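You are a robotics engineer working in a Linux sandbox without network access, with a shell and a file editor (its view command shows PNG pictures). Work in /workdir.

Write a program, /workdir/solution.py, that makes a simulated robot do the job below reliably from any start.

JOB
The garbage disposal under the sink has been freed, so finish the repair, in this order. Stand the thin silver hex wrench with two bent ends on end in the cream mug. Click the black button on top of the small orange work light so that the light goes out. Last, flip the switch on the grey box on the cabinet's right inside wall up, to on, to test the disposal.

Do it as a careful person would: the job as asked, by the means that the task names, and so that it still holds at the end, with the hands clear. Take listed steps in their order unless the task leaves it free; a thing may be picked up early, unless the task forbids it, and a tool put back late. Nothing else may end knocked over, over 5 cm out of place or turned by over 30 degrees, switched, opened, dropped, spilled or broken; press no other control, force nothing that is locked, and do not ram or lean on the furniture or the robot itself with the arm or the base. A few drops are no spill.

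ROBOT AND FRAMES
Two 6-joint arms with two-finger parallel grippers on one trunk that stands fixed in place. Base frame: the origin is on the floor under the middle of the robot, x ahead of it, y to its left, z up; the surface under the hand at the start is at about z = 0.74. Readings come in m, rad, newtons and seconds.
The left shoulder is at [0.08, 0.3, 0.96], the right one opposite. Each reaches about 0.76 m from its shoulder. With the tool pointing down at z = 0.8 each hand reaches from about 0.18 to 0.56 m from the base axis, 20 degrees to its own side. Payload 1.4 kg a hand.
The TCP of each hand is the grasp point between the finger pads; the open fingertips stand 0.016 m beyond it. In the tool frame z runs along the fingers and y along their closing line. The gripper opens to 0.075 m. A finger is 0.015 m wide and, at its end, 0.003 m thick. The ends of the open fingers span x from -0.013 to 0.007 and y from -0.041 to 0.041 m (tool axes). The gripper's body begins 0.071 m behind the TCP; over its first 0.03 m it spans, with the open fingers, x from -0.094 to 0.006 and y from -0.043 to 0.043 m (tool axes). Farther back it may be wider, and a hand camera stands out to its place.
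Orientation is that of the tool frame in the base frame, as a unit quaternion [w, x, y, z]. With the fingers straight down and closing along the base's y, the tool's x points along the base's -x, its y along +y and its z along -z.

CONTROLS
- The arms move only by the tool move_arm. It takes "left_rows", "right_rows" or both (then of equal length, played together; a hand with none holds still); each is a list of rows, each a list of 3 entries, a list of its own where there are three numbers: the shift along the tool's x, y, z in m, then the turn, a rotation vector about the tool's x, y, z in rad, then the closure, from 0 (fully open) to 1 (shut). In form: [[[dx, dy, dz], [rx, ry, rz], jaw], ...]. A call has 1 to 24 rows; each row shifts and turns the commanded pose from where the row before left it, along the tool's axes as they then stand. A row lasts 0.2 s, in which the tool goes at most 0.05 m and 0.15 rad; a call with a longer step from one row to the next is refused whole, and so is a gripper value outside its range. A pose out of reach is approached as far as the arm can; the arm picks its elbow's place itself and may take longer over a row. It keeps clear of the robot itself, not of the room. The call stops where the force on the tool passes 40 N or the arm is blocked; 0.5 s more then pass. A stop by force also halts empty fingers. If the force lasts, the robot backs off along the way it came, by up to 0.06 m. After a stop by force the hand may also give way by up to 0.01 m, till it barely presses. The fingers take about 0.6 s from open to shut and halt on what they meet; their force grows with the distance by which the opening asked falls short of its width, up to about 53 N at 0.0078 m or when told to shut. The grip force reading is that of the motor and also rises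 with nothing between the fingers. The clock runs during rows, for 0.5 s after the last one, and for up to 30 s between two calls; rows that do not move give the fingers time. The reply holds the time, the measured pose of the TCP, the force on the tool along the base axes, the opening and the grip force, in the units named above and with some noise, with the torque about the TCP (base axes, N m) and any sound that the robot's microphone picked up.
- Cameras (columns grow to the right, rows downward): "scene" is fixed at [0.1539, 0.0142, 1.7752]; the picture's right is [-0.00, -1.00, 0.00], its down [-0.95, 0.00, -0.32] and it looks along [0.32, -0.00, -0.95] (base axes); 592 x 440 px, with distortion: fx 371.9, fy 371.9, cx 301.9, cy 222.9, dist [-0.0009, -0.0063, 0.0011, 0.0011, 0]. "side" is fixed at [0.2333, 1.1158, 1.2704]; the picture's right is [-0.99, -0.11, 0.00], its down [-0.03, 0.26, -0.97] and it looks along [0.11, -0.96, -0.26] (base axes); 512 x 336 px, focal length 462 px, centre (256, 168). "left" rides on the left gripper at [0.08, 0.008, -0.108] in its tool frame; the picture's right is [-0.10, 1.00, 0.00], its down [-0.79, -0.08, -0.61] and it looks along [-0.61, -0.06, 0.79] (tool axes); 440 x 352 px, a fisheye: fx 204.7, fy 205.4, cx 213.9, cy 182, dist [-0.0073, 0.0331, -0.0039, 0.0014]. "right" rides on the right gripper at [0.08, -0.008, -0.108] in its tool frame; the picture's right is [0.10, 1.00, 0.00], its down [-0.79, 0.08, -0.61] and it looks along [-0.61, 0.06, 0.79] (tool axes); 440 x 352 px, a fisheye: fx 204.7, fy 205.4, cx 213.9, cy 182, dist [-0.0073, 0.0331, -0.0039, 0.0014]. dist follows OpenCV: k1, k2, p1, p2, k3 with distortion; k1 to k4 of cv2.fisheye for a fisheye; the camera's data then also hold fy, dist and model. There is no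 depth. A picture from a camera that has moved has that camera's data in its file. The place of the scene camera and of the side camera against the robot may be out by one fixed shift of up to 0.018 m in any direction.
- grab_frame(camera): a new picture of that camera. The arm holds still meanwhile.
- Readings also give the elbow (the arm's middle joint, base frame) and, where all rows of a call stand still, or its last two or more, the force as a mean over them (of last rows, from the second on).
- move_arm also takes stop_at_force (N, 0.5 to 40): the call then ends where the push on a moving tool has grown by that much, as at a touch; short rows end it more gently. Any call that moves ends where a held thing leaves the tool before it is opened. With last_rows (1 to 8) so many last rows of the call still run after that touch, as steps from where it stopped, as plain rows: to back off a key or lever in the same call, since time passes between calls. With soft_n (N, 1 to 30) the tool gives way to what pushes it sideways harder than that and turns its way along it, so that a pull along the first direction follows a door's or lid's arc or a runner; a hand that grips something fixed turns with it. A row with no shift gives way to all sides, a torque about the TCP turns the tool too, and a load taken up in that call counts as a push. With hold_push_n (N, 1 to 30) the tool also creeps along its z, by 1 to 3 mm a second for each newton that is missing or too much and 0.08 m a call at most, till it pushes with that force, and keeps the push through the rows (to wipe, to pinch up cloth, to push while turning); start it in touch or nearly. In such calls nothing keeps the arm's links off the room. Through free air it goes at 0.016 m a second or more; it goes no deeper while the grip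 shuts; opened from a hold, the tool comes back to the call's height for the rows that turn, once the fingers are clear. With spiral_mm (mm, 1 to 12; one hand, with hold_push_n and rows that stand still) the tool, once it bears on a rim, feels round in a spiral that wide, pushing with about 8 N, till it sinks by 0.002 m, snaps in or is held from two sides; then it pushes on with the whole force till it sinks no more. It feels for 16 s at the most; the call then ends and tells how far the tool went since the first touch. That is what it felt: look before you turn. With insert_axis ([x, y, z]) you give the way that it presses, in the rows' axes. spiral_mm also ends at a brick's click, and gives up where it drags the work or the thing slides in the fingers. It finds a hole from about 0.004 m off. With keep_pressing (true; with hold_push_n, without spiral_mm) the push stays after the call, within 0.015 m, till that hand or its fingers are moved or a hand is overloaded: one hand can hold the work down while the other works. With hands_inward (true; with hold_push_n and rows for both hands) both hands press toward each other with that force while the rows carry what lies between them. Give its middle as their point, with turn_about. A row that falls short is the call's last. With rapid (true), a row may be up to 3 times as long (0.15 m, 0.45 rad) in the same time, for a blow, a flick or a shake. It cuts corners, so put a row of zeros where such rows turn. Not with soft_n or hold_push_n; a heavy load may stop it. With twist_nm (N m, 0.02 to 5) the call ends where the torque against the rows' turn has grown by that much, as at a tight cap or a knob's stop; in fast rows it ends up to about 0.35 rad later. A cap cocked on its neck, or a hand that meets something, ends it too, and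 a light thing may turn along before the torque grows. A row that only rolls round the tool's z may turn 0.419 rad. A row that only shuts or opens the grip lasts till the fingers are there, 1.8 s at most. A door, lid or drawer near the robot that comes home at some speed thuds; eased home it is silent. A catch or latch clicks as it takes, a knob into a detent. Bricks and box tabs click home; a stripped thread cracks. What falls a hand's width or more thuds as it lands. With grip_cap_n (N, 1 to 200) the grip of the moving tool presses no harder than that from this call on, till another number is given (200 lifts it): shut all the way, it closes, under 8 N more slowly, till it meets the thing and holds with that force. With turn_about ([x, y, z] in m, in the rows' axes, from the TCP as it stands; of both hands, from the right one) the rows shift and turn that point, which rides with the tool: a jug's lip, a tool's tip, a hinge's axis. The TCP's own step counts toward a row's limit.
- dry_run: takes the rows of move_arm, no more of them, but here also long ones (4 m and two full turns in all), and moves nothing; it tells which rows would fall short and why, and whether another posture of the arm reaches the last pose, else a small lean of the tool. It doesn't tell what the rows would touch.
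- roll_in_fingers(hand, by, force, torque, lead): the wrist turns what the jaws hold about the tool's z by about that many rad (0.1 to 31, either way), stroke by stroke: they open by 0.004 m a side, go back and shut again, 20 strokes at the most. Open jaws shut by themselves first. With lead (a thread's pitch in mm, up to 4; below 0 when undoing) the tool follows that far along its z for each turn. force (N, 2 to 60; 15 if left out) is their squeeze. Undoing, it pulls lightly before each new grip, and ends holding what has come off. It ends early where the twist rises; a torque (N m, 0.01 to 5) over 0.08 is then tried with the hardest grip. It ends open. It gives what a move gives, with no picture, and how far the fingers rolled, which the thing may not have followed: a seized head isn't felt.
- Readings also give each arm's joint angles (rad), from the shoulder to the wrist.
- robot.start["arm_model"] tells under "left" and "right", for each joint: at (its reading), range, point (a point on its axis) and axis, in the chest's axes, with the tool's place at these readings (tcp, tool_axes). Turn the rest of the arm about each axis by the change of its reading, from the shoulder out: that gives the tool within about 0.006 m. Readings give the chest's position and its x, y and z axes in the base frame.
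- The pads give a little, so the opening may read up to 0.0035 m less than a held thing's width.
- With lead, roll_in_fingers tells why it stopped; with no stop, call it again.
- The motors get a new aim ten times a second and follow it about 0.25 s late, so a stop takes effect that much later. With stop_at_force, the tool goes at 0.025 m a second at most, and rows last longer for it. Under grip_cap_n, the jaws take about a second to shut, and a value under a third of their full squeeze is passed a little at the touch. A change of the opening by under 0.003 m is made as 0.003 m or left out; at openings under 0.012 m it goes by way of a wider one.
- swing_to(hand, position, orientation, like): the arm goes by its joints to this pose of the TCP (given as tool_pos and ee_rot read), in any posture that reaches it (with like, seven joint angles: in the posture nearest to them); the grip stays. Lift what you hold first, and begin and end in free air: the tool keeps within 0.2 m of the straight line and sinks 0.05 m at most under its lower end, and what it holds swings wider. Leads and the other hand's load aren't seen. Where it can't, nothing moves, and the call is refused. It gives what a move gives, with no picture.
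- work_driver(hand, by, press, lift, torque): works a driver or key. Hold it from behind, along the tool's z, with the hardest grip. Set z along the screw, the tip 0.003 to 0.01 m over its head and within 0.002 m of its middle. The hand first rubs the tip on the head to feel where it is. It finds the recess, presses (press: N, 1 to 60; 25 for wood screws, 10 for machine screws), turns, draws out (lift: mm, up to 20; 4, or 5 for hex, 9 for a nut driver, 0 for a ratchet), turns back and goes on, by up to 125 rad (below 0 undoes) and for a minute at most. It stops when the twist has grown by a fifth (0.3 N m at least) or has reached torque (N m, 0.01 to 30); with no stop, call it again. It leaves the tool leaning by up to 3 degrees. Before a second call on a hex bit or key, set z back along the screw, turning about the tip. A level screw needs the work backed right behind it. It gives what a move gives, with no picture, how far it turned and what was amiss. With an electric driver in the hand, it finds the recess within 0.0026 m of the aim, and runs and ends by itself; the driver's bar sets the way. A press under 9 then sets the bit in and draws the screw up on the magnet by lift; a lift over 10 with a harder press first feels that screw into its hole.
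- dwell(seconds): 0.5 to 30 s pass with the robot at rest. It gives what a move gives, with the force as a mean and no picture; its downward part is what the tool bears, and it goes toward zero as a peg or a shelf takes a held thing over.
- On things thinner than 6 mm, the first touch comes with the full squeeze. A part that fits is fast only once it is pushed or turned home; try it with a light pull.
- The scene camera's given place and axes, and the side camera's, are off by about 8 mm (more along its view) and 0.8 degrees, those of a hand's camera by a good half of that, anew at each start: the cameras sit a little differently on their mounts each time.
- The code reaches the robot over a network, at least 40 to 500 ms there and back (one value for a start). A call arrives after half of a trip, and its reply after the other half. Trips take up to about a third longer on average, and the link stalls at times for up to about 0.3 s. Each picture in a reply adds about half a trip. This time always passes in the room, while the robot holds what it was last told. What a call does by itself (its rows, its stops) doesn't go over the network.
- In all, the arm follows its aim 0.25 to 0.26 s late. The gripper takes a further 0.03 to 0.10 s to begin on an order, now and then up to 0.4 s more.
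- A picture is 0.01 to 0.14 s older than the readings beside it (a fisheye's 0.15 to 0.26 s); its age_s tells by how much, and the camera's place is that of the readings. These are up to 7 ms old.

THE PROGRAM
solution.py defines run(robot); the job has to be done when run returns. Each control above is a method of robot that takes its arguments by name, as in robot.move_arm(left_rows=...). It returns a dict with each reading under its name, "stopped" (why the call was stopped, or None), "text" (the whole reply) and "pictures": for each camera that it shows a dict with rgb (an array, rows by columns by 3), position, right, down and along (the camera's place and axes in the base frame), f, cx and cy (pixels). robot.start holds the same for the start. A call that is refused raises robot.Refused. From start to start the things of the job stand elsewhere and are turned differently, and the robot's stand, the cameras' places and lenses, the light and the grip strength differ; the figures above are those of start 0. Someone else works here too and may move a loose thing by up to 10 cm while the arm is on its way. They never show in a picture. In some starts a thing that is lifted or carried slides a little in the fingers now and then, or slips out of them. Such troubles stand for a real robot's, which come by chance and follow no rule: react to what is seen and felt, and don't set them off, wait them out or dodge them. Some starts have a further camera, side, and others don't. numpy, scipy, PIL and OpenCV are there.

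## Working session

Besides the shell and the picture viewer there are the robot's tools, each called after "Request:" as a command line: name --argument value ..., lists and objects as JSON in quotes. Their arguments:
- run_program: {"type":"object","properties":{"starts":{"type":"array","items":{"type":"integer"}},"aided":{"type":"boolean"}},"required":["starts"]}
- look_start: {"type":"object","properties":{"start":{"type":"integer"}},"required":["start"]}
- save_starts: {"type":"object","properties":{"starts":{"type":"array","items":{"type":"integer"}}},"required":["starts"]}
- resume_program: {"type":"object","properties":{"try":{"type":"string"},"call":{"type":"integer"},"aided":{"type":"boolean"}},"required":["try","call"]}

Start 0 reads:
clock: 0.0
left_tool_pos: [0.398, 0.3005, 0.8855]
left_ee_rot: [0.003, 0.0, 1.0, -0.004]
left_wrist_force: [-0.2, 0.4, 1.1]
left_ft_torque: [0.03, 0.01, -0.02]
left_opening: 0.075
left_gripper_force: 0.2
left_joint angles: [-0.005, 0.466, 0.0, 1.627, 1.045, 1.564, -0.005]
left_elbow: [0.1992, 0.301, 1.196]
right_tool_pos: [0.3977, -0.2994, 0.8847]
right_ee_rot: [0.002, -0.002, 1.0, 0.004]
right_wrist_force: [0.5, -0.2, -0.2]
right_ft_torque: [0.02, 0.0, 0.01]
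right_opening: 0.075
right_gripper_force: 0.1
right_joint angles: [-0.002, 0.468, 0.0, 1.628, 1.044, 1.562, -0.005]
right_elbow: [0.199, -0.3, 1.1961]
chest position: [0.0, -0.0, 0.9599]
chest axes: [[1.0, 0.0, 0.0], [0.0, 1.0, 0.0], [0.0, 0.0, 1.0]]
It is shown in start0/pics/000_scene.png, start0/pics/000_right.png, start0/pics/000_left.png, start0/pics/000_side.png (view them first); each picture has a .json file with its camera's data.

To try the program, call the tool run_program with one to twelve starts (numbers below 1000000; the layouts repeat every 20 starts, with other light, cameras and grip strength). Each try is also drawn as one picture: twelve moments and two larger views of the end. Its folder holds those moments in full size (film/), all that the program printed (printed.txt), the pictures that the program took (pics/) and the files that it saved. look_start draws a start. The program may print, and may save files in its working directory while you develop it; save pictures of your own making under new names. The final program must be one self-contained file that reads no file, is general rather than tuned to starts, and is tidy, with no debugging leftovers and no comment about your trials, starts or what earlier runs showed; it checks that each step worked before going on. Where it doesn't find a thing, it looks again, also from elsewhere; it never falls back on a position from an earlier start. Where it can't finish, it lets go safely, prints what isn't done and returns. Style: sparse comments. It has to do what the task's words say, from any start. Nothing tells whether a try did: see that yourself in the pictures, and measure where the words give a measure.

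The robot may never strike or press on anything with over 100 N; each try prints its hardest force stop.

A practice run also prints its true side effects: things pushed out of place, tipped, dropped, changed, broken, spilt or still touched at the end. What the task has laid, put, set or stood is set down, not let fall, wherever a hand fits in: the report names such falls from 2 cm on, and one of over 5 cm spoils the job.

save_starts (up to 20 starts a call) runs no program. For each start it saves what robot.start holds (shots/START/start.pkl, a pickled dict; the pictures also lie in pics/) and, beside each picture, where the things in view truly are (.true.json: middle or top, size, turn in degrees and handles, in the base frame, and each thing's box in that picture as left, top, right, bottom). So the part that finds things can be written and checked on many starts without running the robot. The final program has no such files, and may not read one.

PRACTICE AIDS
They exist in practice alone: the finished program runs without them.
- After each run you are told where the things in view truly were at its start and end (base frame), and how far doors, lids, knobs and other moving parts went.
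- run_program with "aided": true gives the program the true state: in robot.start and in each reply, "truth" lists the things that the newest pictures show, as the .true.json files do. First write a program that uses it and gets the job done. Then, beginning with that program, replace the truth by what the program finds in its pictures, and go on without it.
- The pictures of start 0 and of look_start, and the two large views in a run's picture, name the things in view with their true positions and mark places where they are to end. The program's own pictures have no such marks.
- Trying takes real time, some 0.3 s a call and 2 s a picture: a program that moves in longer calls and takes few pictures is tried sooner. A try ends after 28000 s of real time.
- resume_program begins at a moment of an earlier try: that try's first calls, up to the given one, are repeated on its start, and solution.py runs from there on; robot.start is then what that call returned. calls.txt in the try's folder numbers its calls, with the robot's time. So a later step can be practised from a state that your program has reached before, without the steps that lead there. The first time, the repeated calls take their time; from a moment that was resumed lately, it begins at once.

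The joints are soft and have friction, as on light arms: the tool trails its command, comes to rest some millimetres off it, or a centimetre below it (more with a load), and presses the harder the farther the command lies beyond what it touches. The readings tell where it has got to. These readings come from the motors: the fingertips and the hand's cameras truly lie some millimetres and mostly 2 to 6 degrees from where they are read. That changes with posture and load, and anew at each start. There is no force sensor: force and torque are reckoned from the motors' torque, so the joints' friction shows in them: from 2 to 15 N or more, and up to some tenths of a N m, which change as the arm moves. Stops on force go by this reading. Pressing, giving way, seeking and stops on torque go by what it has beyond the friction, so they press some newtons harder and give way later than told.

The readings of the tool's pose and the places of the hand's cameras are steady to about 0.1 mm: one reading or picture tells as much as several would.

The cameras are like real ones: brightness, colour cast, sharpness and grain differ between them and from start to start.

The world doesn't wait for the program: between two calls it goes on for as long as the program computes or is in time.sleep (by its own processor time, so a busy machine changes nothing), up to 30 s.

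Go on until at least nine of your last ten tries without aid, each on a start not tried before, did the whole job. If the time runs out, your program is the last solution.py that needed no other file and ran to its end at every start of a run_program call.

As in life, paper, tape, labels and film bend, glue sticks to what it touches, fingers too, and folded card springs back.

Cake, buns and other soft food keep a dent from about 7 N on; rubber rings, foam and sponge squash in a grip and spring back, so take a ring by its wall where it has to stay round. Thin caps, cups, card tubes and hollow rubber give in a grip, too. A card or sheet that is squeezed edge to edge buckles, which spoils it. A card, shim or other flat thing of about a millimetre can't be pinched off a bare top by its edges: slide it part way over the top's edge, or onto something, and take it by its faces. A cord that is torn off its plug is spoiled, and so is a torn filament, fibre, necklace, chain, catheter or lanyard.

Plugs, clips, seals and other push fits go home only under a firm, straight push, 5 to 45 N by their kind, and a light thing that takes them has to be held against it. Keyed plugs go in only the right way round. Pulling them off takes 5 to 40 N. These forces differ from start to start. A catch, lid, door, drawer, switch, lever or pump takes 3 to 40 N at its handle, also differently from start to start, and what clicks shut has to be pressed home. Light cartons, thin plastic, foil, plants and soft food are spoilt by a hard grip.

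```bash
cd /workdir; ls -laR . | head -50; cat start0/pics/*.json; nproc; python3 -c "import cv2, scipy, numpy; print(cv2.__version__, scipy.__version__, numpy.__version__)"; pip list 2>/dev/null
```

```text
.:
total 16
drwxr-xr-x  4 agent agent 4096 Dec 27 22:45 .
drwxr-xr-x 22 root  root  4096 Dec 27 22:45 ..
drwxr-xr-x  2 agent agent 4096 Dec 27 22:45 pics
drwxr-xr-x  3 agent agent 4096 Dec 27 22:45 start0

./pics:
total 8
drwxr-xr-x 2 agent agent 4096 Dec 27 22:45 .
drwxr-xr-x 4 agent agent 4096 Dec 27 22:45 ..

./start0:
total 12
drwxr-xr-x 3 agent agent 4096 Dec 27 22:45 .
drwxr-xr-x 4 agent agent 4096 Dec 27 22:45 ..
drwxr-xr-x 2 agent agent 4096 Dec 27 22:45 pics

./start0/pics:
total 1060
drwxr-xr-x 2 agent agent   4096 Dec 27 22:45 .
drwxr-xr-x 3 agent agent   4096 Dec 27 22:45 ..
-rw-r--r-- 1 agent agent    275 Jan  1  1970 000_left.json
-rw-r--r-- 1 agent agent 243282 Jan  1  1970 000_left.png
-rw-r--r-- 1 agent agent    275 Jan  1  1970 000_right.json
-rw-r--r-- 1 agent agent 196954 Jan  1  1970 000_right.png
-rw-r--r-- 1 agent agent    275 Jan  1  1970 000_scene.json
-rw-r--r-- 1 agent agent 341242 Jan  1  1970 000_scene.png
-rw-r--r-- 1 agent agent    196 Jan  1  1970 000_side.json
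-rw-r--r-- 1 agent agent 269618 Jan  1  1970 000_side.png
{"position": [0.3182, 0.3097, 0.993], "right": [0.0958, 0.9954, -0.0066], "down": [0.7842, -0.0714, 0.6163], "along": [0.613, -0.0641, -0.7874], "f": 204.7, "cx": 213.9, "cy": 182.0, "fy": 205.4, "dist": [-0.0073, 0.0331, -0.0039, 0.0014], "model": "fisheye", "age_s": 0.193}{"position": [0.3173, -0.3081, 0.9925], "right": [-0.1022, 0.9947, 0.0079], "down": [0.7851, 0.0758, 0.6148], "along": [0.6109, 0.069, -0.7887], "f": 204.7, "cx": 213.9, "cy": 182.0, "fy": 205.4, "dist": [-0.0073, 0.0331, -0.0039, 0.0014], "model": "fisheye", "age_s": 0.252}{"position": [0.1539, 0.0142, 1.7752], "right": [-0.0003, -1.0, 0.0], "down": [-0.9482, 0.0003, -0.3177], "along": [0.3177, -0.0001, -0.9482], "f": 371.9, "cx": 301.9, "cy": 222.9, "fy": 371.9, "dist": [-0.0009, -0.0063, 0.0011, 0.0011, 0], "model": "radial", "age_s": 0.089}{"position": [0.2333, 1.1158, 1.2704], "right": [-0.9938, -0.1114, 0.0], "down": [-0.0288, 0.2569, -0.966], "along": [0.1076, -0.96, -0.2585], "f": 461.6, "cx": 256.0, "cy": 168.0, "age_s": 0.122}2
4.12.0 1.16.1 2.3.5
```

View /workdir/start0/pics/000_scene.png

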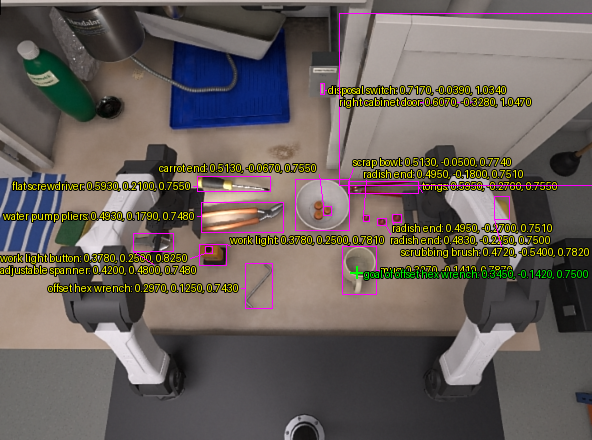

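View /workdir/start0/pics/000_right.png

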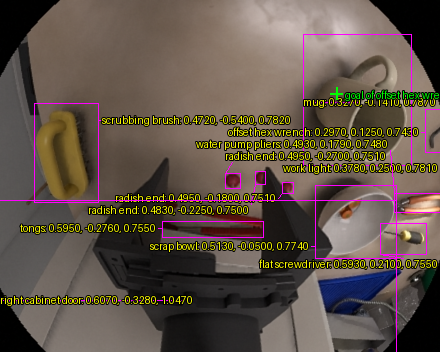

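View /workdir/start0/pics/000_left.png

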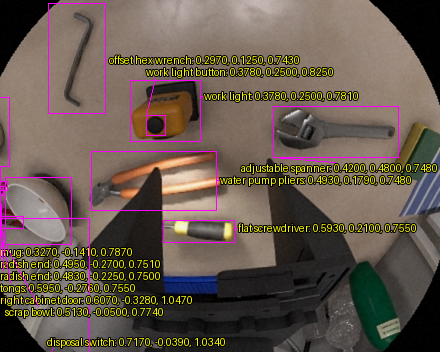

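View /workdir/start0/pics/000_side.png

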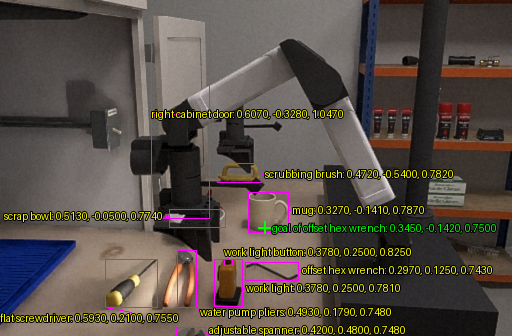

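Request:
save_starts --starts '[0,1,2,3,4,5,6,7,8,9,10,11,12,13,14,15,16,17,18,19]'

```text
shots/0: start.pkl, pics/000_scene.true.json, pics/000_right.true.json, pics/000_left.true.json, pics/000_side.true.json
shots/1: start.pkl, pics/000_scene.true.json, pics/000_right.true.json, pics/000_left.true.json, pics/000_side.true.json
shots/2: start.pkl, pics/000_scene.true.json, pics/000_right.true.json, pics/000_left.true.json, pics/000_side.true.json
shots/3: start.pkl, pics/000_scene.true.json, pics/000_right.true.json, pics/000_left.true.json, pics/000_side.true.json
shots/4: start.pkl, pics/000_scene.true.json, pics/000_right.true.json, pics/000_left.true.json, pics/000_side.true.json
shots/5: start.pkl, pics/000_scene.true.json, pics/000_right.true.json, pics/000_left.true.json, pics/000_side.true.json
shots/6: start.pkl, pics/000_scene.true.json, pics/000_right.true.json, pics/000_left.true.json, pics/000_side.true.json
shots/7: start.pkl, pics/000_scene.true.json, pics/000_right.true.json, pics/000_left.true.json, pics/000_side.true.json
shots/8: start.pkl, pics/000_scene.true.json, pics/000_right.true.json, pics/000_left.true.json, pics/000_side.true.json
shots/9: start.pkl, pics/000_scene.true.json, pics/000_right.true.json, pics/000_left.true.json, pics/000_side.true.json
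shots/10: start.pkl, pics/000_scene.true.json, pics/000_right.true.json, pics/000_left.true.json, pics/000_side.true.json
shots/11: start.pkl, pics/000_scene.true.json, pics/000_right.true.json, pics/000_left.true.json, pics/000_side.true.json
shots/12: start.pkl, pics/000_scene.true.json, pics/000_right.true.json, pics/000_left.true.json, pics/000_side.true.json
shots/13: start.pkl, pics/000_scene.true.json, pics/000_right.true.json, pics/000_left.true.json, pics/000_side.true.json
shots/14: start.pkl, pics/000_scene.true.json, pics/000_right.true.json, pics/000_left.true.json, pics/000_side.true.json
shots/15: start.pkl, pics/000_scene.true.json, pics/000_right.true.json, pics/000_left.true.json, pics/000_side.true.json
shots/16: start.pkl, pics/000_scene.true.json, pics/000_right.true.json, pics/000_left.true.json, pics/000_side.true.json
shots/17: start.pkl, pics/000_scene.true.json, pics/000_right.true.json, pics/000_left.true.json, pics/000_side.true.json
shots/18: start.pkl, pics/000_scene.true.json, pics/000_right.true.json, pics/000_left.true.json, pics/000_side.true.json
shots/19: start.pkl, pics/000_scene.true.json, pics/000_right.true.json, pics/000_left.true.json, pics/000_side.true.json
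```

```bash
cd /workdir; ls shots/0 shots/0/pics; cat shots/0/pics/000_scene.true.json; echo; python3 -c "
import pickle
s=pickle.load(open('shots/0/start.pkl','rb'))
for k,v in s.items():
    if k=='pictures':
        for c,p in v.items(): print(c,{a:(b.shape if a=='rgb' else b) for a,b in p.items()})
    else: print(k,repr(v))
"
```

```text
shots/0:
pics
start.pkl

shots/0/pics:
000_left.json
000_left.png
000_left.true.json
000_right.json
000_right.png
000_right.true.json
000_scene.json
000_scene.png
000_scene.true.json
000_side.json
000_side.png
000_side.true.json
{"time_s": 0.0, "things": [{"name": "offset hex wrench", "centre": [0.297, 0.125, 0.743], "size": [0.117, 0.056, 0.006], "yaw": -40.0, "tilt": 0, "foot_top_z": [0.74, 0.746], "box": [245, 263, 272, 308]}, {"name": "mug", "centre": [0.327, -0.141, 0.787], "size": [0.116, 0.078, 0.095], "yaw": 176.0, "tilt": 0, "foot_top_z": [0.74, 0.835], "handles": [[0.274, -0.137, 0.795]], "box": [342, 246, 376, 294]}, {"name": "work light button", "centre": [0.378, 0.25, 0.825], "handles": [[0.378, 0.25, 0.827]], "moves": "slides", "axis": [0.0, 0.0, -1.0], "now": -0.0, "shut_open": [0.0, 0.003], "box": [205, 246, 212, 253]}, {"name": "disposal switch", "centre": [0.717, -0.039, 1.034], "handles": [[0.711, -0.039, 1.031]], "moves": "turns", "axis": [0.0, 1.0, 0.0], "pivot": [0.73, -0.039, 1.04], "now": -25.0, "shut_open": [-25.0, 25.0], "box": [320, 83, 324, 94]}, {"name": "work light", "centre": [0.378, 0.25, 0.781], "size": [0.06, 0.05, 0.082], "yaw": -90.0, "tilt": 0, "foot_top_z": [0.74, 0.822], "box": [199, 244, 226, 265]}, {"name": "radish end", "centre": [0.495, -0.27, 0.751], "size": [0.025, 0.025, 0.021], "yaw": 25.0, "tilt": 0, "foot_top_z": [0.74, 0.761], "box": [392, 214, 401, 222]}, {"name": "radish end", "centre":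 [0.483, -0.225, 0.75], "size": [0.023, 0.023, 0.019], "yaw": -5.0, "tilt": 0, "foot_top_z": [0.74, 0.759], "box": [377, 218, 386, 225]}, {"name": "water pump pliers", "centre": [0.493, 0.179, 0.748], "size": [0.243, 0.058, 0.017], "yaw": -82.0, "tilt": 1, "foot_top_z": [0.738, 0.757], "handles": [[0.485, 0.235, 0.747]], "box": [201, 202, 283, 232]}, {"name": "radish end", "centre": [0.495, -0.18, 0.751], "size": [0.02, 0.02, 0.021], "yaw": -35.0, "tilt": 0, "foot_top_z": [0.74, 0.761], "box": [363, 215, 369, 221]}, {"name": "adjustable spanner", "centre": [0.42, 0.48, 0.748], "size": [0.208, 0.056, 0.015], "yaw": -90.0, "tilt": 0, "foot_top_z": [0.74, 0.755], "handles": [[0.421, 0.517, 0.745]], "box": [133, 233, 173, 251]}, {"name": "tongs", "centre": [0.595, -0.276, 0.755], "size": [0.269, 0.045, 0.03], "yaw": -90.0, "tilt": 0, "foot_top_z": [0.74, 0.77], "handles": [[0.581, -0.244, 0.755]], "box": [348, 181, 418, 193]}, {"name": "flat screwdriver", "centre": [0.593, 0.21, 0.755], "size": [0.214, 0.034, 0.031], "yaw": -96.0, "tilt": 0, "foot_top_z": [0.74, 0.771], "handles": [[0.599, 0.27, 0.755]], "box": [197, 176, 270, 191]}, {"name": "right cabinet door", "centre": [0.607, -0.328, 1.047], "handles": [[0.636, -0.523, 1.035]], "moves": "turns", "axis": [0.0, 0.0, 1.0], "pivot": [0.63, -0.101, 0.74], "now": 177.0, "shut_open": [0.0, 178.0], "box": [339, 13, 607, 185]}, {"name": "scrubbing brush", "centre": [0.472, -0.54, 0.782], "size": [0.163, 0.063, 0.084], "yaw": -5.0, "tilt": 0, "foot_top_z": [0.74, 0.824], "handles": [[0.462, -0.539, 0.815]], "box": [494, 196, 509, 219]}, {"name": "carrot end", "centre": [0.513, -0.067, 0.755], "size": [0.023, 0.023, 0.014], "yaw": -90.0, "tilt": 0, "foot_top_z": [0.748, 0.762], "box": [323, 206, 331, 215]}, {"name": "scrap bowl",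 "centre": [0.513, -0.05, 0.774], "size": [0.15, 0.148, 0.068], "yaw": -90.0, "tilt": 0, "foot_top_z": [0.74, 0.808], "box": [295, 179, 349, 230]}]}
stopped None
text 'clock: 0.0\nleft_tool_pos: [0.398, 0.3005, 0.8855]\nleft_ee_rot: [0.003, 0.0, 1.0, -0.004]\nleft_wrist_force: [-0.2, 0.4, 1.1]\nleft_ft_torque: [0.03, 0.01, -0.02]\nleft_opening: 0.075\nleft_gripper_force: 0.2\nleft_joint angles: [-0.005, 0.466, 0.0, 1.627, 1.045, 1.564, -0.005]\nleft_elbow: [0.1992, 0.301, 1.196]\nright_tool_pos: [0.3977, -0.2994, 0.8847]\nright_ee_rot: [0.002, -0.002, 1.0, 0.004]\nright_wrist_force: [0.5, -0.2, -0.2]\nright_ft_torque: [0.02, 0.0, 0.01]\nright_opening: 0.075\nright_gripper_force: 0.1\nright_joint angles: [-0.002, 0.468, 0.0, 1.628, 1.044, 1.562, -0.005]\nright_elbow: [0.199, -0.3, 1.1961]\nchest position: [0.0, -0.0, 0.9599]\nchest axes: [[1.0, 0.0, 0.0], [0.0, 1.0, 0.0], [0.0, 0.0, 1.0]]'
clock 0.0
left_tool_pos [0.398, 0.3005, 0.8855]
left_ee_rot [0.003, 0.0, 1.0, -0.004]
left_wrist_force [-0.2, 0.4, 1.1]
left_ft_torque [0.03, 0.01, -0.02]
left_opening 0.075
left_gripper_force 0.2
left_joint angles [-0.005, 0.466, 0.0, 1.627, 1.045, 1.564, -0.005]
left_elbow [0.1992, 0.301, 1.196]
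right_tool_pos [0.3977, -0.2994, 0.8847]
right_ee_rot [0.002, -0.002, 1.0, 0.004]
right_wrist_force [0.5, -0.2, -0.2]
right_ft_torque [0.02, 0.0, 0.01]
right_opening 0.075
right_gripper_force 0.1
right_joint angles [-0.002, 0.468, 0.0, 1.628, 1.044, 1.562, -0.005]
right_elbow [0.199, -0.3, 1.1961]
chest position [0.0, -0.0, 0.9599]
chest axes [[1.0, 0.0, 0.0], [0.0, 1.0, 0.0], [0.0, 0.0, 1.0]]
scene {'position': array([0.1539, 0.0142, 1.7752]), 'right': array([-3.e-04, -1.e+00,  0.e+00]), 'down': array([-9.482e-01,  3.000e-04, -3.177e-01]), 'along': array([ 3.177e-01, -1.000e-04, -9.482e-01]), 'f': 371.9, 'cx': 301.9, 'cy': 222.9, 'fy': 371.9, 'dist': array([-0.0009, -0.0063,  0.0011,  0.0011,  0.    ]), 'model': 'radial', 'age_s': 0.089, 'rgb': (440, 592, 3)}
right {'position': array([ 0.3173, -0.3081,  0.9925]), 'right': array([-0.1022,  0.9947,  0.0079]), 'down': array([0.7851, 0.0758, 0.6148]), 'along': array([ 0.6109,  0.069 , -0.7887]), 'f': 204.7, 'cx': 213.9, 'cy': 182.0, 'fy': 205.4, 'dist': array([-0.0073,  0.0331, -0.0039,  0.0014]), 'model': 'fisheye', 'age_s': 0.252, 'rgb': (352, 440, 3)}
left {'position': array([0.3182, 0.3097, 0.993 ]), 'right': array([ 0.0958,  0.9954, -0.0066]), 'down': array([ 0.7842, -0.0714,  0.6163]), 'along': array([ 0.613 , -0.0641, -0.7874]), 'f': 204.7, 'cx': 213.9, 'cy': 182.0, 'fy': 205.4, 'dist': array([-0.0073,  0.0331, -0.0039,  0.0014]), 'model': 'fisheye', 'age_s': 0.193, 'rgb': (352, 440, 3)}
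side {'position': array([0.2333, 1.1158, 1.2704]), 'right': array([-0.9938, -0.1114,  0.    ]), 'down': array([-0.0288,  0.2569, -0.966 ]), 'along': array([ 0.1076, -0.96  , -0.2585]), 'f': 461.6, 'cx': 256.0, 'cy': 168.0, 'age_s': 0.122, 'rgb': (336, 512, 3)}
arm_model {'left': {'at': [-0.00454, 0.46565, 0.0, 1.62577, 1.04493, 1.56329, -0.00454], 'range': [[-2.58309, 3.01942], [-1.53589, 2.05949], [0.0, 0.0], [0.03491, 3.05433], [-1.53589, 1.53589], [0.03491, 3.10669], [-2.05949, 2.05949]], 'point': [[0.06, 0.3, -0.0409], [0.08, 0.3001, 0.0], [0.08, 0.3001, 0.0], [0.1985, 0.3006, 0.2359], [0.4409, 0.3017, 0.1661], [0.4808, 0.3019, 0.0923], [0.4415, 0.3015, 0.0568]], 'axis': [[0.0, 0.0, -1.0], [-0.0045, 1.0, 0.0], [0.0, 0.0, 0.0], [-0.0045, 1.0, 0.0], [-0.0045, 1.0, 0.0], [1.0, 0.0045, 0.0054], [-0.0054, 0.0074, 1.0]], 'slides': [False, False, False, False, False, False, False], 'tcp': [0.3982, 0.3005, -0.0744], 'tool_axes': [[-1.0, 0.0, -0.0054], [0.0, 1.0, -0.0074], [0.0054, -0.0074, -1.0]]}, 'right': {'at': [-0.00157, 0.46705, 0.0, 1.62839, 1.04301, 1.56294, -0.00471], 'range': [[-2.58309, 3.01942], [-1.53589, 2.05949], [0.0, 0.0], [0.03491, 3.05433], [-1.53589, 1.53589], [0.03491, 3.10669], [-2.05949, 2.05949]], 'point': [[0.06, -0.3, -0.0409], [0.08, -0.3, 0.0], [0.08, -0.3, 0.0], [0.1989, -0.3002, 0.2357], [0.441, -0.3005, 0.1649], [0.4807, -0.3006, 0.091], [0.4413, -0.3003, 0.0556]], 'axis': [[0.0, 0.0, 1.0], [0.0015, 1.0, 0.0], [0.0, 0.0, 0.0], [0.0015, 1.0, 0.0], [0.0015, 1.0, 0.0], [-1.0, 0.0015, -0.0031], [0.0031, 0.0079, -1.0]], 'slides': [False, False, False, False, False, False, False], 'tcp': [0.3977, -0.2994, -0.0755], 'tool_axes': [[-1.0, -0.0032, -0.0031], [-0.0032, 1.0, 0.0079], [0.0031, 0.0079, -1.0]]}}
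```

```bash
cd /workdir; cat > tab.py <<'E'
import pickle, json, sys, glob, os
for i in sorted(int(x) for x in os.listdir('shots')):
    s=pickle.load(open(f'shots/{i}/start.pkl','rb'))
    T={}
    for f in glob.glob(f'shots/{i}/pics/*.true.json'):
        for t in json.load(open(f))['things']: T[t['name']]=t
    print(i, list(s['pictures']), s['left_tool_pos'], s['right_tool_pos'], s['chest position'], s['pictures']['scene']['position'], s['pictures']['scene']['rgb'].shape,s['pictures']['left']['rgb'].shape)
    for n in ['offset hex wrench','mug','work light','work light button','disposal switch']:
        t=T.get(n)
        if t: print('    ',n,{k:t[k] for k in t if k in('centre','size','yaw','handles','pivot','axis','foot_top_z')})
    print('    ',[n for n in T])
E
python3 tab.py
python3 -c "
from PIL import Image
for part in range(4):
    W=Image.new('RGB',(592*3,440*2))
    for k in range(6):
        i=part*6+k
        if i<20: W.paste(Image.open(f'shots/{i}/pics/000_scene.png'),((k%3)*592,(k//3)*440))
    W.save(f'pics/m{part}.png')
"
```

```text
0 ['scene', 'right', 'left', 'side'] [0.398, 0.3005, 0.8855] [0.3977, -0.2994, 0.8847] [0.0, -0.0, 0.9599] [0.1539 0.0142 1.7752] (440, 592, 3) (352, 440, 3)
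     offset hex wrench {'centre': [0.297, 0.125, 0.743], 'size': [0.117, 0.056, 0.006], 'yaw': -40.0, 'foot_top_z': [0.74, 0.746]}
     mug {'centre': [0.327, -0.141, 0.787], 'size': [0.116, 0.078, 0.095], 'yaw': 176.0, 'foot_top_z': [0.74, 0.835], 'handles': [[0.274, -0.137, 0.795]]}
     work light {'centre': [0.378, 0.25, 0.781], 'size': [0.06, 0.05, 0.082], 'yaw': -90.0, 'foot_top_z': [0.74, 0.822]}
     work light button {'centre': [0.378, 0.25, 0.825], 'handles': [[0.378, 0.25, 0.827]], 'axis': [0.0, 0.0, -1.0]}
     disposal switch {'centre': [0.717, -0.039, 1.034], 'handles': [[0.711, -0.039, 1.031]], 'axis': [0.0, 1.0, 0.0], 'pivot': [0.73, -0.039, 1.04]}
     ['offset hex wrench', 'mug', 'work light button', 'disposal switch', 'work light', 'radish end', 'water pump pliers', 'adjustable spanner', 'tongs', 'flat screwdriver', 'right cabinet door', 'scrubbing brush', 'carrot end', 'scrap bowl']
1 ['scene', 'right', 'left', 'side'] [0.3968, 0.299, 0.8849] [0.3989, -0.2977, 0.8748] [0.0001, -0.0001, 0.96] [0.2702 0.227  1.7585] (440, 592, 3) (352, 440, 3)
     offset hex wrench {'centre': [0.497, -0.179, 0.743], 'size': [0.117, 0.056, 0.006], 'yaw': -143.0, 'foot_top_z': [0.74, 0.746]}
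     mug {'centre': [0.594, -0.28, 0.787], 'size': [0.116, 0.078, 0.095], 'yaw': -69.0, 'foot_top_z': [0.74, 0.835], 'handles': [[0.614, -0.33, 0.795]]}
     work light {'centre': [0.387, 0.086, 0.781], 'size': [0.06, 0.05, 0.082], 'yaw': -45.0, 'foot_top_z': [0.74, 0.822]}
     work light button {'centre': [0.387, 0.086, 0.825], 'handles': [[0.387, 0.086, 0.827]], 'axis': [0.0, 0.0, -1.0]}
     disposal switch {'centre': [0.818, 0.197, 1.034], 'handles': [[0.813, 0.192, 1.031]], 'axis': [-0.71, 0.71, 0.0], 'pivot': [0.827, 0.206, 1.04]}
     ['offset hex wrench', 'mug', 'work light button', 'disposal switch', 'adjustable spanner', 'flat screwdriver', 'work light', 'water pump pliers', 'sponge', 'carrot end', 'scrap bowl', 'radish end']
2 ['scene', 'right', 'left', 'side'] [0.3973, 0.2976, 0.8848] [0.3932, -0.3029, 0.8844] [0.0002, 0.0001, 0.9601] [ 0.4122 -0.1709  1.8186] (440, 592, 3) (352, 440, 3)
     offset hex wrench {'centre': [0.38, -0.022, 0.743], 'size': [0.117, 0.056, 0.006], 'yaw': -166.0, 'foot_top_z': [0.74, 0.746]}
     mug {'centre': [0.364, -0.269, 0.787], 'size': [0.116, 0.078, 0.095], 'yaw': 165.0, 'foot_top_z': [0.74, 0.835], 'handles': [[0.312, -0.255, 0.795]]}
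     work light {'centre': [0.418, 0.2, 0.781], 'size': [0.06, 0.05, 0.082], 'yaw': -90.0, 'foot_top_z': [0.74, 0.822]}
     work light button {'centre': [0.418, 0.2, 0.825], 'handles': [[0.418, 0.2, 0.827]], 'axis': [0.0, 0.0, -1.0]}
     disposal switch {'centre': [0.767, -0.089, 1.034], 'handles': [[0.761, -0.089, 1.031]], 'axis': [0.0, 1.0, 0.0], 'pivot': [0.78, -0.089, 1.04]}
     ['offset hex wrench', 'mug', 'work light button', 'disposal switch', 'work light', 'radish end', 'adjustable spanner', 'water pump pliers', 'carrot end', 'tongs', 'scrap bowl', 'flat screwdriver']
3 ['scene', 'right', 'left', 'side'] [0.3979, 0.2995, 0.8855] [0.3981, -0.2996, 0.8846] [-0.0001, 0.0002, 0.96] [0.26   0.2314 1.821 ] (440, 592, 3) (352, 440, 3)
     offset hex wrench {'centre': [0.343, 0.034, 0.743], 'size': [0.117, 0.056, 0.006], 'yaw': 96.0, 'foot_top_z': [0.74, 0.746]}
     mug {'centre': [0.262, -0.186, 0.787], 'size': [0.116, 0.078, 0.095], 'yaw': 48.0, 'foot_top_z': [0.74, 0.835], 'handles': [[0.298, -0.146, 0.795]]}
     work light {'centre': [0.385, 0.141, 0.781], 'size': [0.06, 0.05, 0.082], 'yaw': -90.0, 'foot_top_z': [0.74, 0.822]}
     work light button {'centre': [0.385, 0.141, 0.825], 'handles': [[0.385, 0.141, 0.827]], 'axis': [0.0, 0.0, -1.0]}
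     disposal switch {'centre': [0.767, -0.089, 1.034], 'handles': [[0.761, -0.089, 1.031]], 'axis': [0.0, 1.0, 0.0], 'pivot': [0.78, -0.089, 1.04]}
     ['offset hex wrench', 'mug', 'work light button', 'disposal switch', 'radish end', 'work light', 'adjustable spanner', 'carrot end', 'scrap bowl', 'tongs', 'water pump pliers', 'flat screwdriver']
4 ['scene', 'right', 'left', 'side'] [0.397, 0.3007, 0.8844] [0.3977, -0.3028, 0.8845] [0.0, -0.0001, 0.9599] [0.1771 0.1744 1.8137] (440, 592, 3) (352, 440, 3)
     offset hex wrench {'centre': [0.284, -0.027, 0.743], 'size': [0.117, 0.056, 0.006], 'yaw': -95.0, 'foot_top_z': [0.74, 0.746]}
     mug {'centre': [0.58, -0.163, 0.787], 'size': [0.116, 0.078, 0.095], 'yaw': -60.0, 'foot_top_z': [0.74, 0.835], 'handles': [[0.607, -0.209, 0.795]]}
     work light {'centre': [0.247, 0.177, 0.781], 'size': [0.06, 0.05, 0.082], 'yaw': -45.0, 'foot_top_z': [0.74, 0.822]}
     work light button {'centre': [0.247, 0.177, 0.825], 'handles': [[0.247, 0.177, 0.827]], 'axis': [0.0, 0.0, -1.0]}
     disposal switch {'centre': [0.747, 0.268, 1.034], 'handles': [[0.742, 0.263, 1.031]], 'axis': [-0.71, 0.71, 0.0], 'pivot': [0.756, 0.276, 1.04]}
     ['offset hex wrench', 'mug', 'work light button', 'disposal switch', 'flat screwdriver', 'water pump pliers', 'work light', 'adjustable spanner', 'carrot end', 'scrap bowl', 'radish end', 'sponge']
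5 ['scene', 'right', 'left', 'side'] [0.3971, 0.2986, 0.8856] [0.3981, -0.3025, 0.8846] [-0.0001, -0.0, 0.9598] [0.0205 0.1206 2.087 ] (440, 592, 3) (352, 440, 3)
     offset hex wrench {'centre': [0.345, 0.192, 0.743], 'size': [0.117, 0.056, 0.006], 'yaw': 52.0, 'foot_top_z': [0.74, 0.746]}
     mug {'centre': [0.403, -0.083, 0.787], 'size': [0.116, 0.078, 0.095], 'yaw': 162.0, 'foot_top_z': [0.74, 0.835], 'handles': [[0.352, -0.066, 0.795]]}
     work light {'centre': [0.435, 0.312, 0.781], 'size': [0.06, 0.05, 0.082], 'yaw': -90.0, 'foot_top_z': [0.74, 0.822]}
     work light button {'centre': [0.435, 0.312, 0.825], 'handles': [[0.435, 0.312, 0.827]], 'axis': [0.0, 0.0, -1.0]}
     disposal switch {'centre': [0.817, 0.061, 1.034], 'handles': [[0.811, 0.061, 1.031]], 'axis': [0.0, 1.0, 0.0], 'pivot': [0.83, 0.061, 1.04]}
     ['offset hex wrench', 'mug', 'work light button', 'disposal switch', 'work light', 'water pump pliers', 'radish end', 'scrubbing brush', 'flat screwdriver', 'tongs', 'adjustable spanner', 'carrot end', 'scrap bowl', 'right cabinet door']
6 ['scene', 'right', 'left', 'side'] [0.397, 0.302, 0.8851] [0.3971, -0.3012, 0.8846] [-0.0001, -0.0001, 0.9601] [0.2269 0.0748 1.8103] (440, 592, 3) (352, 440, 3)
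     offset hex wrench {'centre': [0.281, -0.033, 0.743], 'size': [0.117, 0.056, 0.006], 'yaw': 77.0, 'foot_top_z': [0.74, 0.746]}
     mug {'centre': [0.254, -0.189, 0.787], 'size': [0.116, 0.078, 0.095], 'yaw': -166.0, 'foot_top_z': [0.74, 0.835], 'handles': [[0.202, -0.202, 0.795]]}
     work light {'centre': [0.301, 0.2, 0.781], 'size': [0.06, 0.05, 0.082], 'yaw': -90.0, 'foot_top_z': [0.74, 0.822]}
     work light button {'centre': [0.301, 0.2, 0.825], 'handles': [[0.301, 0.2, 0.827]], 'axis': [0.0, 0.0, -1.0]}
     disposal switch {'centre': [0.717, -0.089, 1.034], 'handles': [[0.711, -0.089, 1.031]], 'axis': [0.0, 1.0, 0.0], 'pivot': [0.73, -0.089, 1.04]}
     ['offset hex wrench', 'mug', 'work light button', 'disposal switch', 'radish end', 'work light', 'adjustable spanner', 'tongs', 'water pump pliers', 'flat screwdriver', 'carrot end', 'scrap bowl']
7 ['scene', 'right', 'left', 'side'] [0.3977, 0.2976, 0.885] [0.3964, -0.3002, 0.8843] [-0.0, -0.0, 0.9601] [0.1258 0.0949 1.7654] (440, 592, 3) (352, 440, 3)
     offset hex wrench {'centre': [0.362, 0.195, 0.743], 'size': [0.117, 0.056, 0.006], 'yaw': 152.0, 'foot_top_z': [0.74, 0.746]}
     mug {'centre': [0.356, -0.116, 0.787], 'size': [0.116, 0.078, 0.095], 'yaw': 65.0, 'foot_top_z': [0.74, 0.835], 'handles': [[0.379, -0.067, 0.795]]}
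     work light {'centre': [0.385, 0.31, 0.781], 'size': [0.06, 0.05, 0.082], 'yaw': -90.0, 'foot_top_z': [0.74, 0.822]}
     work light button {'centre': [0.385, 0.31, 0.825], 'handles': [[0.385, 0.31, 0.827]], 'axis': [0.0, 0.0, -1.0]}
     disposal switch {'centre': [0.767, -0.039, 1.034], 'handles': [[0.761, -0.039, 1.031]], 'axis': [0.0, 1.0, 0.0], 'pivot': [0.78, -0.039, 1.04]}
     ['offset hex wrench', 'mug', 'work light button', 'disposal switch', 'work light', 'water pump pliers', 'radish end', 'adjustable spanner', 'flat screwdriver', 'tongs', 'scrubbing brush', 'right cabinet door', 'carrot end', 'scrap bowl']
8 ['scene', 'right', 'left', 'side'] [0.3979, 0.3008, 0.886] [0.3977, -0.3008, 0.8849] [-0.0002, -0.0, 0.9599] [0.1195 0.0093 1.7728] (440, 592, 3) (352, 440, 3)
     offset hex wrench {'centre': [0.316, -0.013, 0.743], 'size': [0.117, 0.056, 0.006], 'yaw': -180.0, 'foot_top_z': [0.74, 0.746]}
     mug {'centre': [0.364, -0.142, 0.787], 'size': [0.116, 0.078, 0.095], 'yaw': 63.0, 'foot_top_z': [0.74, 0.835], 'handles': [[0.388, -0.094, 0.795]]}
     work light {'centre': [0.413, 0.2, 0.781], 'size': [0.06, 0.05, 0.082], 'yaw': -90.0, 'foot_top_z': [0.74, 0.822]}
     work light button {'centre': [0.413, 0.2, 0.825], 'handles': [[0.413, 0.2, 0.827]], 'axis': [0.0, 0.0, -1.0]}
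     disposal switch {'centre': [0.767, -0.089, 1.034], 'handles': [[0.761, -0.089, 1.031]], 'axis': [0.0, 1.0, 0.0], 'pivot': [0.78, -0.089, 1.04]}
     ['offset hex wrench', 'mug', 'work light button', 'disposal switch', 'work light', 'radish end', 'adjustable spanner', 'water pump pliers', 'tongs', 'carrot end', 'scrap bowl', 'flat screwdriver']
9 ['scene', 'right', 'left', 'side'] [0.3981, 0.3027, 0.8857] [0.3971, -0.3005, 0.8846] [0.0001, 0.0001, 0.9601] [0.0589 0.0889 2.1202] (440, 592, 3) (352, 440, 3)
     offset hex wrench {'centre': [0.324, -0.075, 0.743], 'size': [0.117, 0.056, 0.006], 'yaw': -46.0, 'foot_top_z': [0.74, 0.746]}
     mug {'centre': [0.541, -0.272, 0.787], 'size': [0.116, 0.078, 0.095], 'yaw': 166.0, 'foot_top_z': [0.74, 0.835], 'handles': [[0.488, -0.259, 0.795]]}
     work light {'centre': [0.313, 0.101, 0.781], 'size': [0.06, 0.05, 0.082], 'yaw': -45.0, 'foot_top_z': [0.74, 0.822]}
     work light button {'centre': [0.313, 0.101, 0.825], 'handles': [[0.313, 0.101, 0.827]], 'axis': [0.0, 0.0, -1.0]}
     disposal switch {'centre': [0.818, 0.197, 1.034], 'handles': [[0.813, 0.192, 1.031]], 'axis': [-0.71, 0.71, 0.0], 'pivot': [0.827, 0.206, 1.04]}
     ['offset hex wrench', 'mug', 'work light button', 'disposal switch', 'flat screwdriver', 'adjustable spanner', 'water pump pliers', 'work light', 'sponge', 'carrot end', 'radish end', 'scrap bowl']
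10 ['scene', 'right', 'left', 'side'] [0.3986, 0.2991, 0.8853] [0.3962, -0.3023, 0.8841] [0.0001, -0.0001, 0.96] [ 0.2048 -0.0454  2.1835] (440, 592, 3) (352, 440, 3)
     offset hex wrench {'centre': [0.563, -0.024, 0.743], 'size': [0.117, 0.056, 0.006], 'yaw': 47.0, 'foot_top_z': [0.74, 0.746]}
     mug {'centre': [0.343, -0.088, 0.787], 'size': [0.116, 0.078, 0.095], 'yaw': -5.0, 'foot_top_z': [0.74, 0.835], 'handles': [[0.397, -0.092, 0.795]]}
     work light {'centre': [0.673, 0.058, 0.781], 'size': [0.06, 0.05, 0.082], 'yaw': -135.0, 'foot_top_z': [0.74, 0.822]}
     work light button {'centre': [0.673, 0.058, 0.825], 'handles': [[0.673, 0.058, 0.827]], 'axis': [0.0, 0.0, -1.0]}
     disposal switch {'centre': [0.762, -0.393, 1.034], 'handles': [[0.758, -0.389, 1.031]], 'axis': [0.71, 0.71, 0.0], 'pivot': [0.771, -0.402, 1.04]}
     ['offset hex wrench', 'mug', 'work light button', 'disposal switch', 'radish end', 'carrot end', 'scrap bowl', 'tongs', 'right cabinet door', 'scrubbing brush', 'work light', 'water pump pliers']
11 ['scene', 'right', 'left', 'side'] [0.3976, 0.2993, 0.8857] [0.3978, -0.2975, 0.8844] [-0.0001, 0.0, 0.96] [ 0.1335 -0.0899  1.7802] (440, 592, 3) (352, 440, 3)
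     offset hex wrench {'centre': [0.283, 0.12, 0.743], 'size': [0.117, 0.056, 0.006], 'yaw': 174.0, 'foot_top_z': [0.74, 0.746]}
     mug {'centre': [0.326, -0.061, 0.787], 'size': [0.116, 0.078, 0.095], 'yaw': -113.0, 'foot_top_z': [0.74, 0.835], 'handles': [[0.306, -0.11, 0.795]]}
     work light {'centre': [0.374, 0.2, 0.781], 'size': [0.06, 0.05, 0.082], 'yaw': -90.0, 'foot_top_z': [0.74, 0.822]}
     work light button {'centre': [0.374, 0.2, 0.825], 'handles': [[0.374, 0.2, 0.827]], 'axis': [0.0, 0.0, -1.0]}
     disposal switch {'centre': [0.717, -0.089, 1.034], 'handles': [[0.711, -0.089, 1.031]], 'axis': [0.0, 1.0, 0.0], 'pivot': [0.73, -0.089, 1.04]}
     ['offset hex wrench', 'mug', 'work light button', 'disposal switch', 'work light', 'radish end', 'adjustable spanner', 'water pump pliers', 'tongs', 'carrot end', 'scrap bowl', 'flat screwdriver']
12 ['scene', 'right', 'left', 'side'] [0.3988, 0.3008, 0.8851] [0.3978, -0.3032, 0.8846] [0.0001, -0.0001, 0.96] [0.2627 0.1952 1.7955] (440, 592, 3) (352, 440, 3)
     offset hex wrench {'centre': [0.293, 0.01, 0.743], 'size': [0.117, 0.056, 0.006], 'yaw': -141.0, 'foot_top_z': [0.74, 0.746]}
     mug {'centre': [0.27, -0.146, 0.787], 'size': [0.116, 0.078, 0.095], 'yaw': -163.0, 'foot_top_z': [0.74, 0.835], 'handles': [[0.219, -0.162, 0.795]]}
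     work light {'centre': [0.385, 0.199, 0.781], 'size': [0.06, 0.05, 0.082], 'yaw': -90.0, 'foot_top_z': [0.74, 0.822]}
     work light button {'centre': [0.385, 0.199, 0.825], 'handles': [[0.385, 0.199, 0.827]], 'axis': [0.0, 0.0, -1.0]}
     disposal switch {'centre': [0.767, -0.039, 1.034], 'handles': [[0.761, -0.039, 1.031]], 'axis': [0.0, 1.0, 0.0], 'pivot': [0.78, -0.039, 1.04]}
     ['offset hex wrench', 'mug', 'work light button', 'disposal switch', 'work light', 'radish end', 'adjustable spanner', 'water pump pliers', 'tongs', 'carrot end', 'scrap bowl', 'flat screwdriver']
13 ['scene', 'right', 'left', 'side'] [0.398, 0.3026, 0.8856] [0.3991, -0.2999, 0.8843] [-0.0001, 0.0002, 0.96] [0.2869 0.1817 1.8066] (440, 592, 3) (352, 440, 3)
     offset hex wrench {'centre': [0.328, -0.045, 0.743], 'size': [0.117, 0.056, 0.006], 'yaw': -39.0, 'foot_top_z': [0.74, 0.746]}
     mug {'centre': [0.377, -0.28, 0.787], 'size': [0.116, 0.078, 0.095], 'yaw': -65.0, 'foot_top_z': [0.74, 0.835], 'handles': [[0.4, -0.329, 0.795]]}
     work light {'centre': [0.475, 0.15, 0.781], 'size': [0.06, 0.05, 0.082], 'yaw': -90.0, 'foot_top_z': [0.74, 0.822]}
     work light button {'centre': [0.475, 0.15, 0.825], 'handles': [[0.475, 0.15, 0.827]], 'axis': [0.0, 0.0, -1.0]}
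     disposal switch {'centre': [0.817, -0.139, 1.034], 'handles': [[0.811, -0.139, 1.031]], 'axis': [0.0, 1.0, 0.0], 'pivot': [0.83, -0.139, 1.04]}
     ['offset hex wrench', 'mug', 'work light button', 'disposal switch', 'adjustable spanner', 'work light', 'radish end', 'carrot end', 'scrap bowl', 'water pump pliers', 'sponge', 'tongs']
14 ['scene', 'right', 'left', 'side'] [0.3982, 0.3004, 0.8844] [0.3953, -0.3007, 0.8844] [0.0002, 0.0, 0.96] [0.3533 0.0727 1.8222] (440, 592, 3) (352, 440, 3)
     offset hex wrench {'centre': [0.373, -0.084, 0.743], 'size': [0.117, 0.056, 0.006], 'yaw': -83.0, 'foot_top_z': [0.74, 0.746]}
     mug {'centre': [0.568, -0.211, 0.787], 'size': [0.116, 0.078, 0.095], 'yaw': 109.0, 'foot_top_z': [0.74, 0.835], 'handles': [[0.551, -0.16, 0.795]]}
     work light {'centre': [0.37, 0.104, 0.781], 'size': [0.06, 0.05, 0.082], 'yaw': -45.0, 'foot_top_z': [0.74, 0.822]}
     work light button {'centre': [0.37, 0.104, 0.825], 'handles': [[0.37, 0.104, 0.827]], 'axis': [0.0, 0.0, -1.0]}
     disposal switch {'centre': [0.818, 0.197, 1.034], 'handles': [[0.813, 0.192, 1.031]], 'axis': [-0.71, 0.71, 0.0], 'pivot': [0.827, 0.206, 1.04]}
     ['offset hex wrench', 'mug', 'work light button', 'disposal switch', 'flat screwdriver', 'adjustable spanner', 'work light', 'water pump pliers', 'sponge', 'carrot end', 'scrap bowl', 'radish end']
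15 ['scene', 'right', 'left', 'side'] [0.3969, 0.2975, 0.8853] [0.3974, -0.2985, 0.8846] [-0.0001, -0.0001, 0.9598] [0.275  0.0227 1.858 ] (440, 592, 3) (352, 440, 3)
     offset hex wrench {'centre': [0.279, 0.23, 0.743], 'size': [0.117, 0.056, 0.006], 'yaw': -4.0, 'foot_top_z': [0.74, 0.746]}
     mug {'centre': [0.281, -0.102, 0.787], 'size': [0.116, 0.078, 0.095], 'yaw': -58.0, 'foot_top_z': [0.74, 0.835], 'handles': [[0.309, -0.147, 0.795]]}
     work light {'centre': [0.357, 0.35, 0.781], 'size': [0.06, 0.05, 0.082], 'yaw': -90.0, 'foot_top_z': [0.74, 0.822]}
     work light button {'centre': [0.357, 0.35, 0.825], 'handles': [[0.357, 0.35, 0.827]], 'axis': [0.0, 0.0, -1.0]}
     disposal switch {'centre': [0.817, 0.061, 1.034], 'handles': [[0.811, 0.061, 1.031]], 'axis': [0.0, 1.0, 0.0], 'pivot': [0.83, 0.061, 1.04]}
     ['offset hex wrench', 'mug', 'work light button', 'disposal switch', 'work light', 'water pump pliers', 'radish end', 'flat screwdriver', 'scrubbing brush', 'tongs', 'carrot end', 'scrap bowl']
16 ['scene', 'right', 'left', 'side'] [0.3944, 0.2977, 0.8873] [0.3973, -0.2995, 0.8842] [-0.0, -0.0001, 0.96] [ 0.543  -0.0904  1.9069] (440, 592, 3) (352, 440, 3)
     offset hex wrench {'centre': [0.51, 0.006, 0.743], 'size': [0.117, 0.056, 0.006], 'yaw': 150.0, 'foot_top_z': [0.74, 0.746]}
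     mug {'centre': [0.29, -0.175, 0.787], 'size': [0.116, 0.078, 0.095], 'yaw': -67.0, 'foot_top_z': [0.74, 0.835], 'handles': [[0.311, -0.224, 0.795]]}
     work light {'centre': [0.611, 0.096, 0.781], 'size': [0.06, 0.05, 0.082], 'yaw': -135.0, 'foot_top_z': [0.74, 0.822]}
     work light button {'centre': [0.611, 0.096, 0.825], 'handles': [[0.611, 0.096, 0.827]], 'axis': [0.0, 0.0, -1.0]}
     disposal switch {'centre': [0.762, -0.464, 1.034], 'handles': [[0.758, -0.46, 1.031]], 'axis': [0.71, 0.71, 0.0], 'pivot': [0.771, -0.473, 1.04]}
     ['offset hex wrench', 'mug', 'work light button', 'disposal switch', 'radish end', 'carrot end', 'scrap bowl', 'tongs', 'work light', 'right cabinet door', 'water pump pliers', 'scrubbing brush']
17 ['scene', 'right', 'left', 'side'] [0.3974, 0.3008, 0.8849] [0.3966, -0.3021, 0.8843] [-0.0, -0.0, 0.96] [0.3559 0.0375 1.8457] (440, 592, 3) (352, 440, 3)
     offset hex wrench {'centre': [0.316, 0.095, 0.743], 'size': [0.117, 0.056, 0.006], 'yaw': 26.0, 'foot_top_z': [0.74, 0.746]}
     mug {'centre': [0.276, -0.15, 0.787], 'size': [0.116, 0.078, 0.095], 'yaw': 132.0, 'foot_top_z': [0.74, 0.835], 'handles': [[0.24, -0.11, 0.795]]}
     work light {'centre': [0.385, 0.242, 0.781], 'size': [0.06, 0.05, 0.082], 'yaw': -90.0, 'foot_top_z': [0.74, 0.822]}
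     work light button {'centre': [0.385, 0.242, 0.825], 'handles': [[0.385, 0.242, 0.827]], 'axis': [0.0, 0.0, -1.0]}
     disposal switch {'centre': [0.767, 0.011, 1.034], 'handles': [[0.761, 0.011, 1.031]], 'axis': [0.0, 1.0, 0.0], 'pivot': [0.78, 0.011, 1.04]}
     ['offset hex wrench', 'mug', 'work light button', 'disposal switch', 'work light', 'radish end', 'water pump pliers', 'scrubbing brush', 'tongs', 'flat screwdriver', 'adjustable spanner', 'carrot end', 'scrap bowl']
18 ['scene', 'right', 'left', 'side'] [0.3968, 0.3006, 0.8863] [0.3983, -0.2993, 0.8849] [0.0, -0.0, 0.9598] [0.2705 0.1569 1.8309] (440, 592, 3) (352, 440, 3)
     offset hex wrench {'centre': [0.31, 0.007, 0.743], 'size': [0.117, 0.056, 0.006], 'yaw': 137.0, 'foot_top_z': [0.74, 0.746]}
     mug {'centre': [0.337, -0.181, 0.787], 'size': [0.116, 0.078, 0.095], 'yaw': -70.0, 'foot_top_z': [0.74, 0.835], 'handles': [[0.355, -0.231, 0.795]]}
     work light {'centre': [0.435, 0.117, 0.781], 'size': [0.06, 0.05, 0.082], 'yaw': -90.0, 'foot_top_z': [0.74, 0.822]}
     work light button {'centre': [0.435, 0.117, 0.825], 'handles': [[0.435, 0.117, 0.827]], 'axis': [0.0, 0.0, -1.0]}
     disposal switch {'centre': [0.817, -0.139, 1.034], 'handles': [[0.811, -0.139, 1.031]], 'axis': [0.0, 1.0, 0.0], 'pivot': [0.83, -0.139, 1.04]}
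     ['offset hex wrench', 'mug', 'work light button', 'disposal switch', 'adjustable spanner', 'radish end', 'work light', 'scrap bowl', 'carrot end', 'tongs', 'water pump pliers', 'sponge']
19 ['scene', 'right', 'left', 'side'] [0.3973, 0.2987, 0.8844] [0.3975, -0.298, 0.8743] [0.0, -0.0, 0.9601] [ 0.2344 -0.0712  1.7989] (440, 592, 3) (352, 440, 3)
     offset hex wrench {'centre': [0.344, -0.074, 0.743], 'size': [0.117, 0.056, 0.006], 'yaw': -170.0, 'foot_top_z': [0.74, 0.746]}
     mug {'centre': [0.549, -0.145, 0.787], 'size': [0.116, 0.078, 0.095], 'yaw': 87.0, 'foot_top_z': [0.74, 0.835], 'handles': [[0.552, -0.092, 0.795]]}
     work light {'centre': [0.312, 0.162, 0.781], 'size': [0.06, 0.05, 0.082], 'yaw': -45.0, 'foot_top_z': [0.74, 0.822]}
     work light button {'centre': [0.312, 0.162, 0.825], 'handles': [[0.312, 0.162, 0.827]], 'axis': [0.0, 0.0, -1.0]}
     disposal switch {'centre': [0.747, 0.268, 1.034], 'handles': [[0.742, 0.263, 1.031]], 'axis': [-0.71, 0.71, 0.0], 'pivot': [0.756, 0.276, 1.04]}
     ['offset hex wrench', 'mug', 'work light button', 'disposal switch', 'flat screwdriver', 'water pump pliers', 'work light', 'adjustable spanner', 'carrot end', 'scrap bowl', 'radish end', 'sponge']
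```

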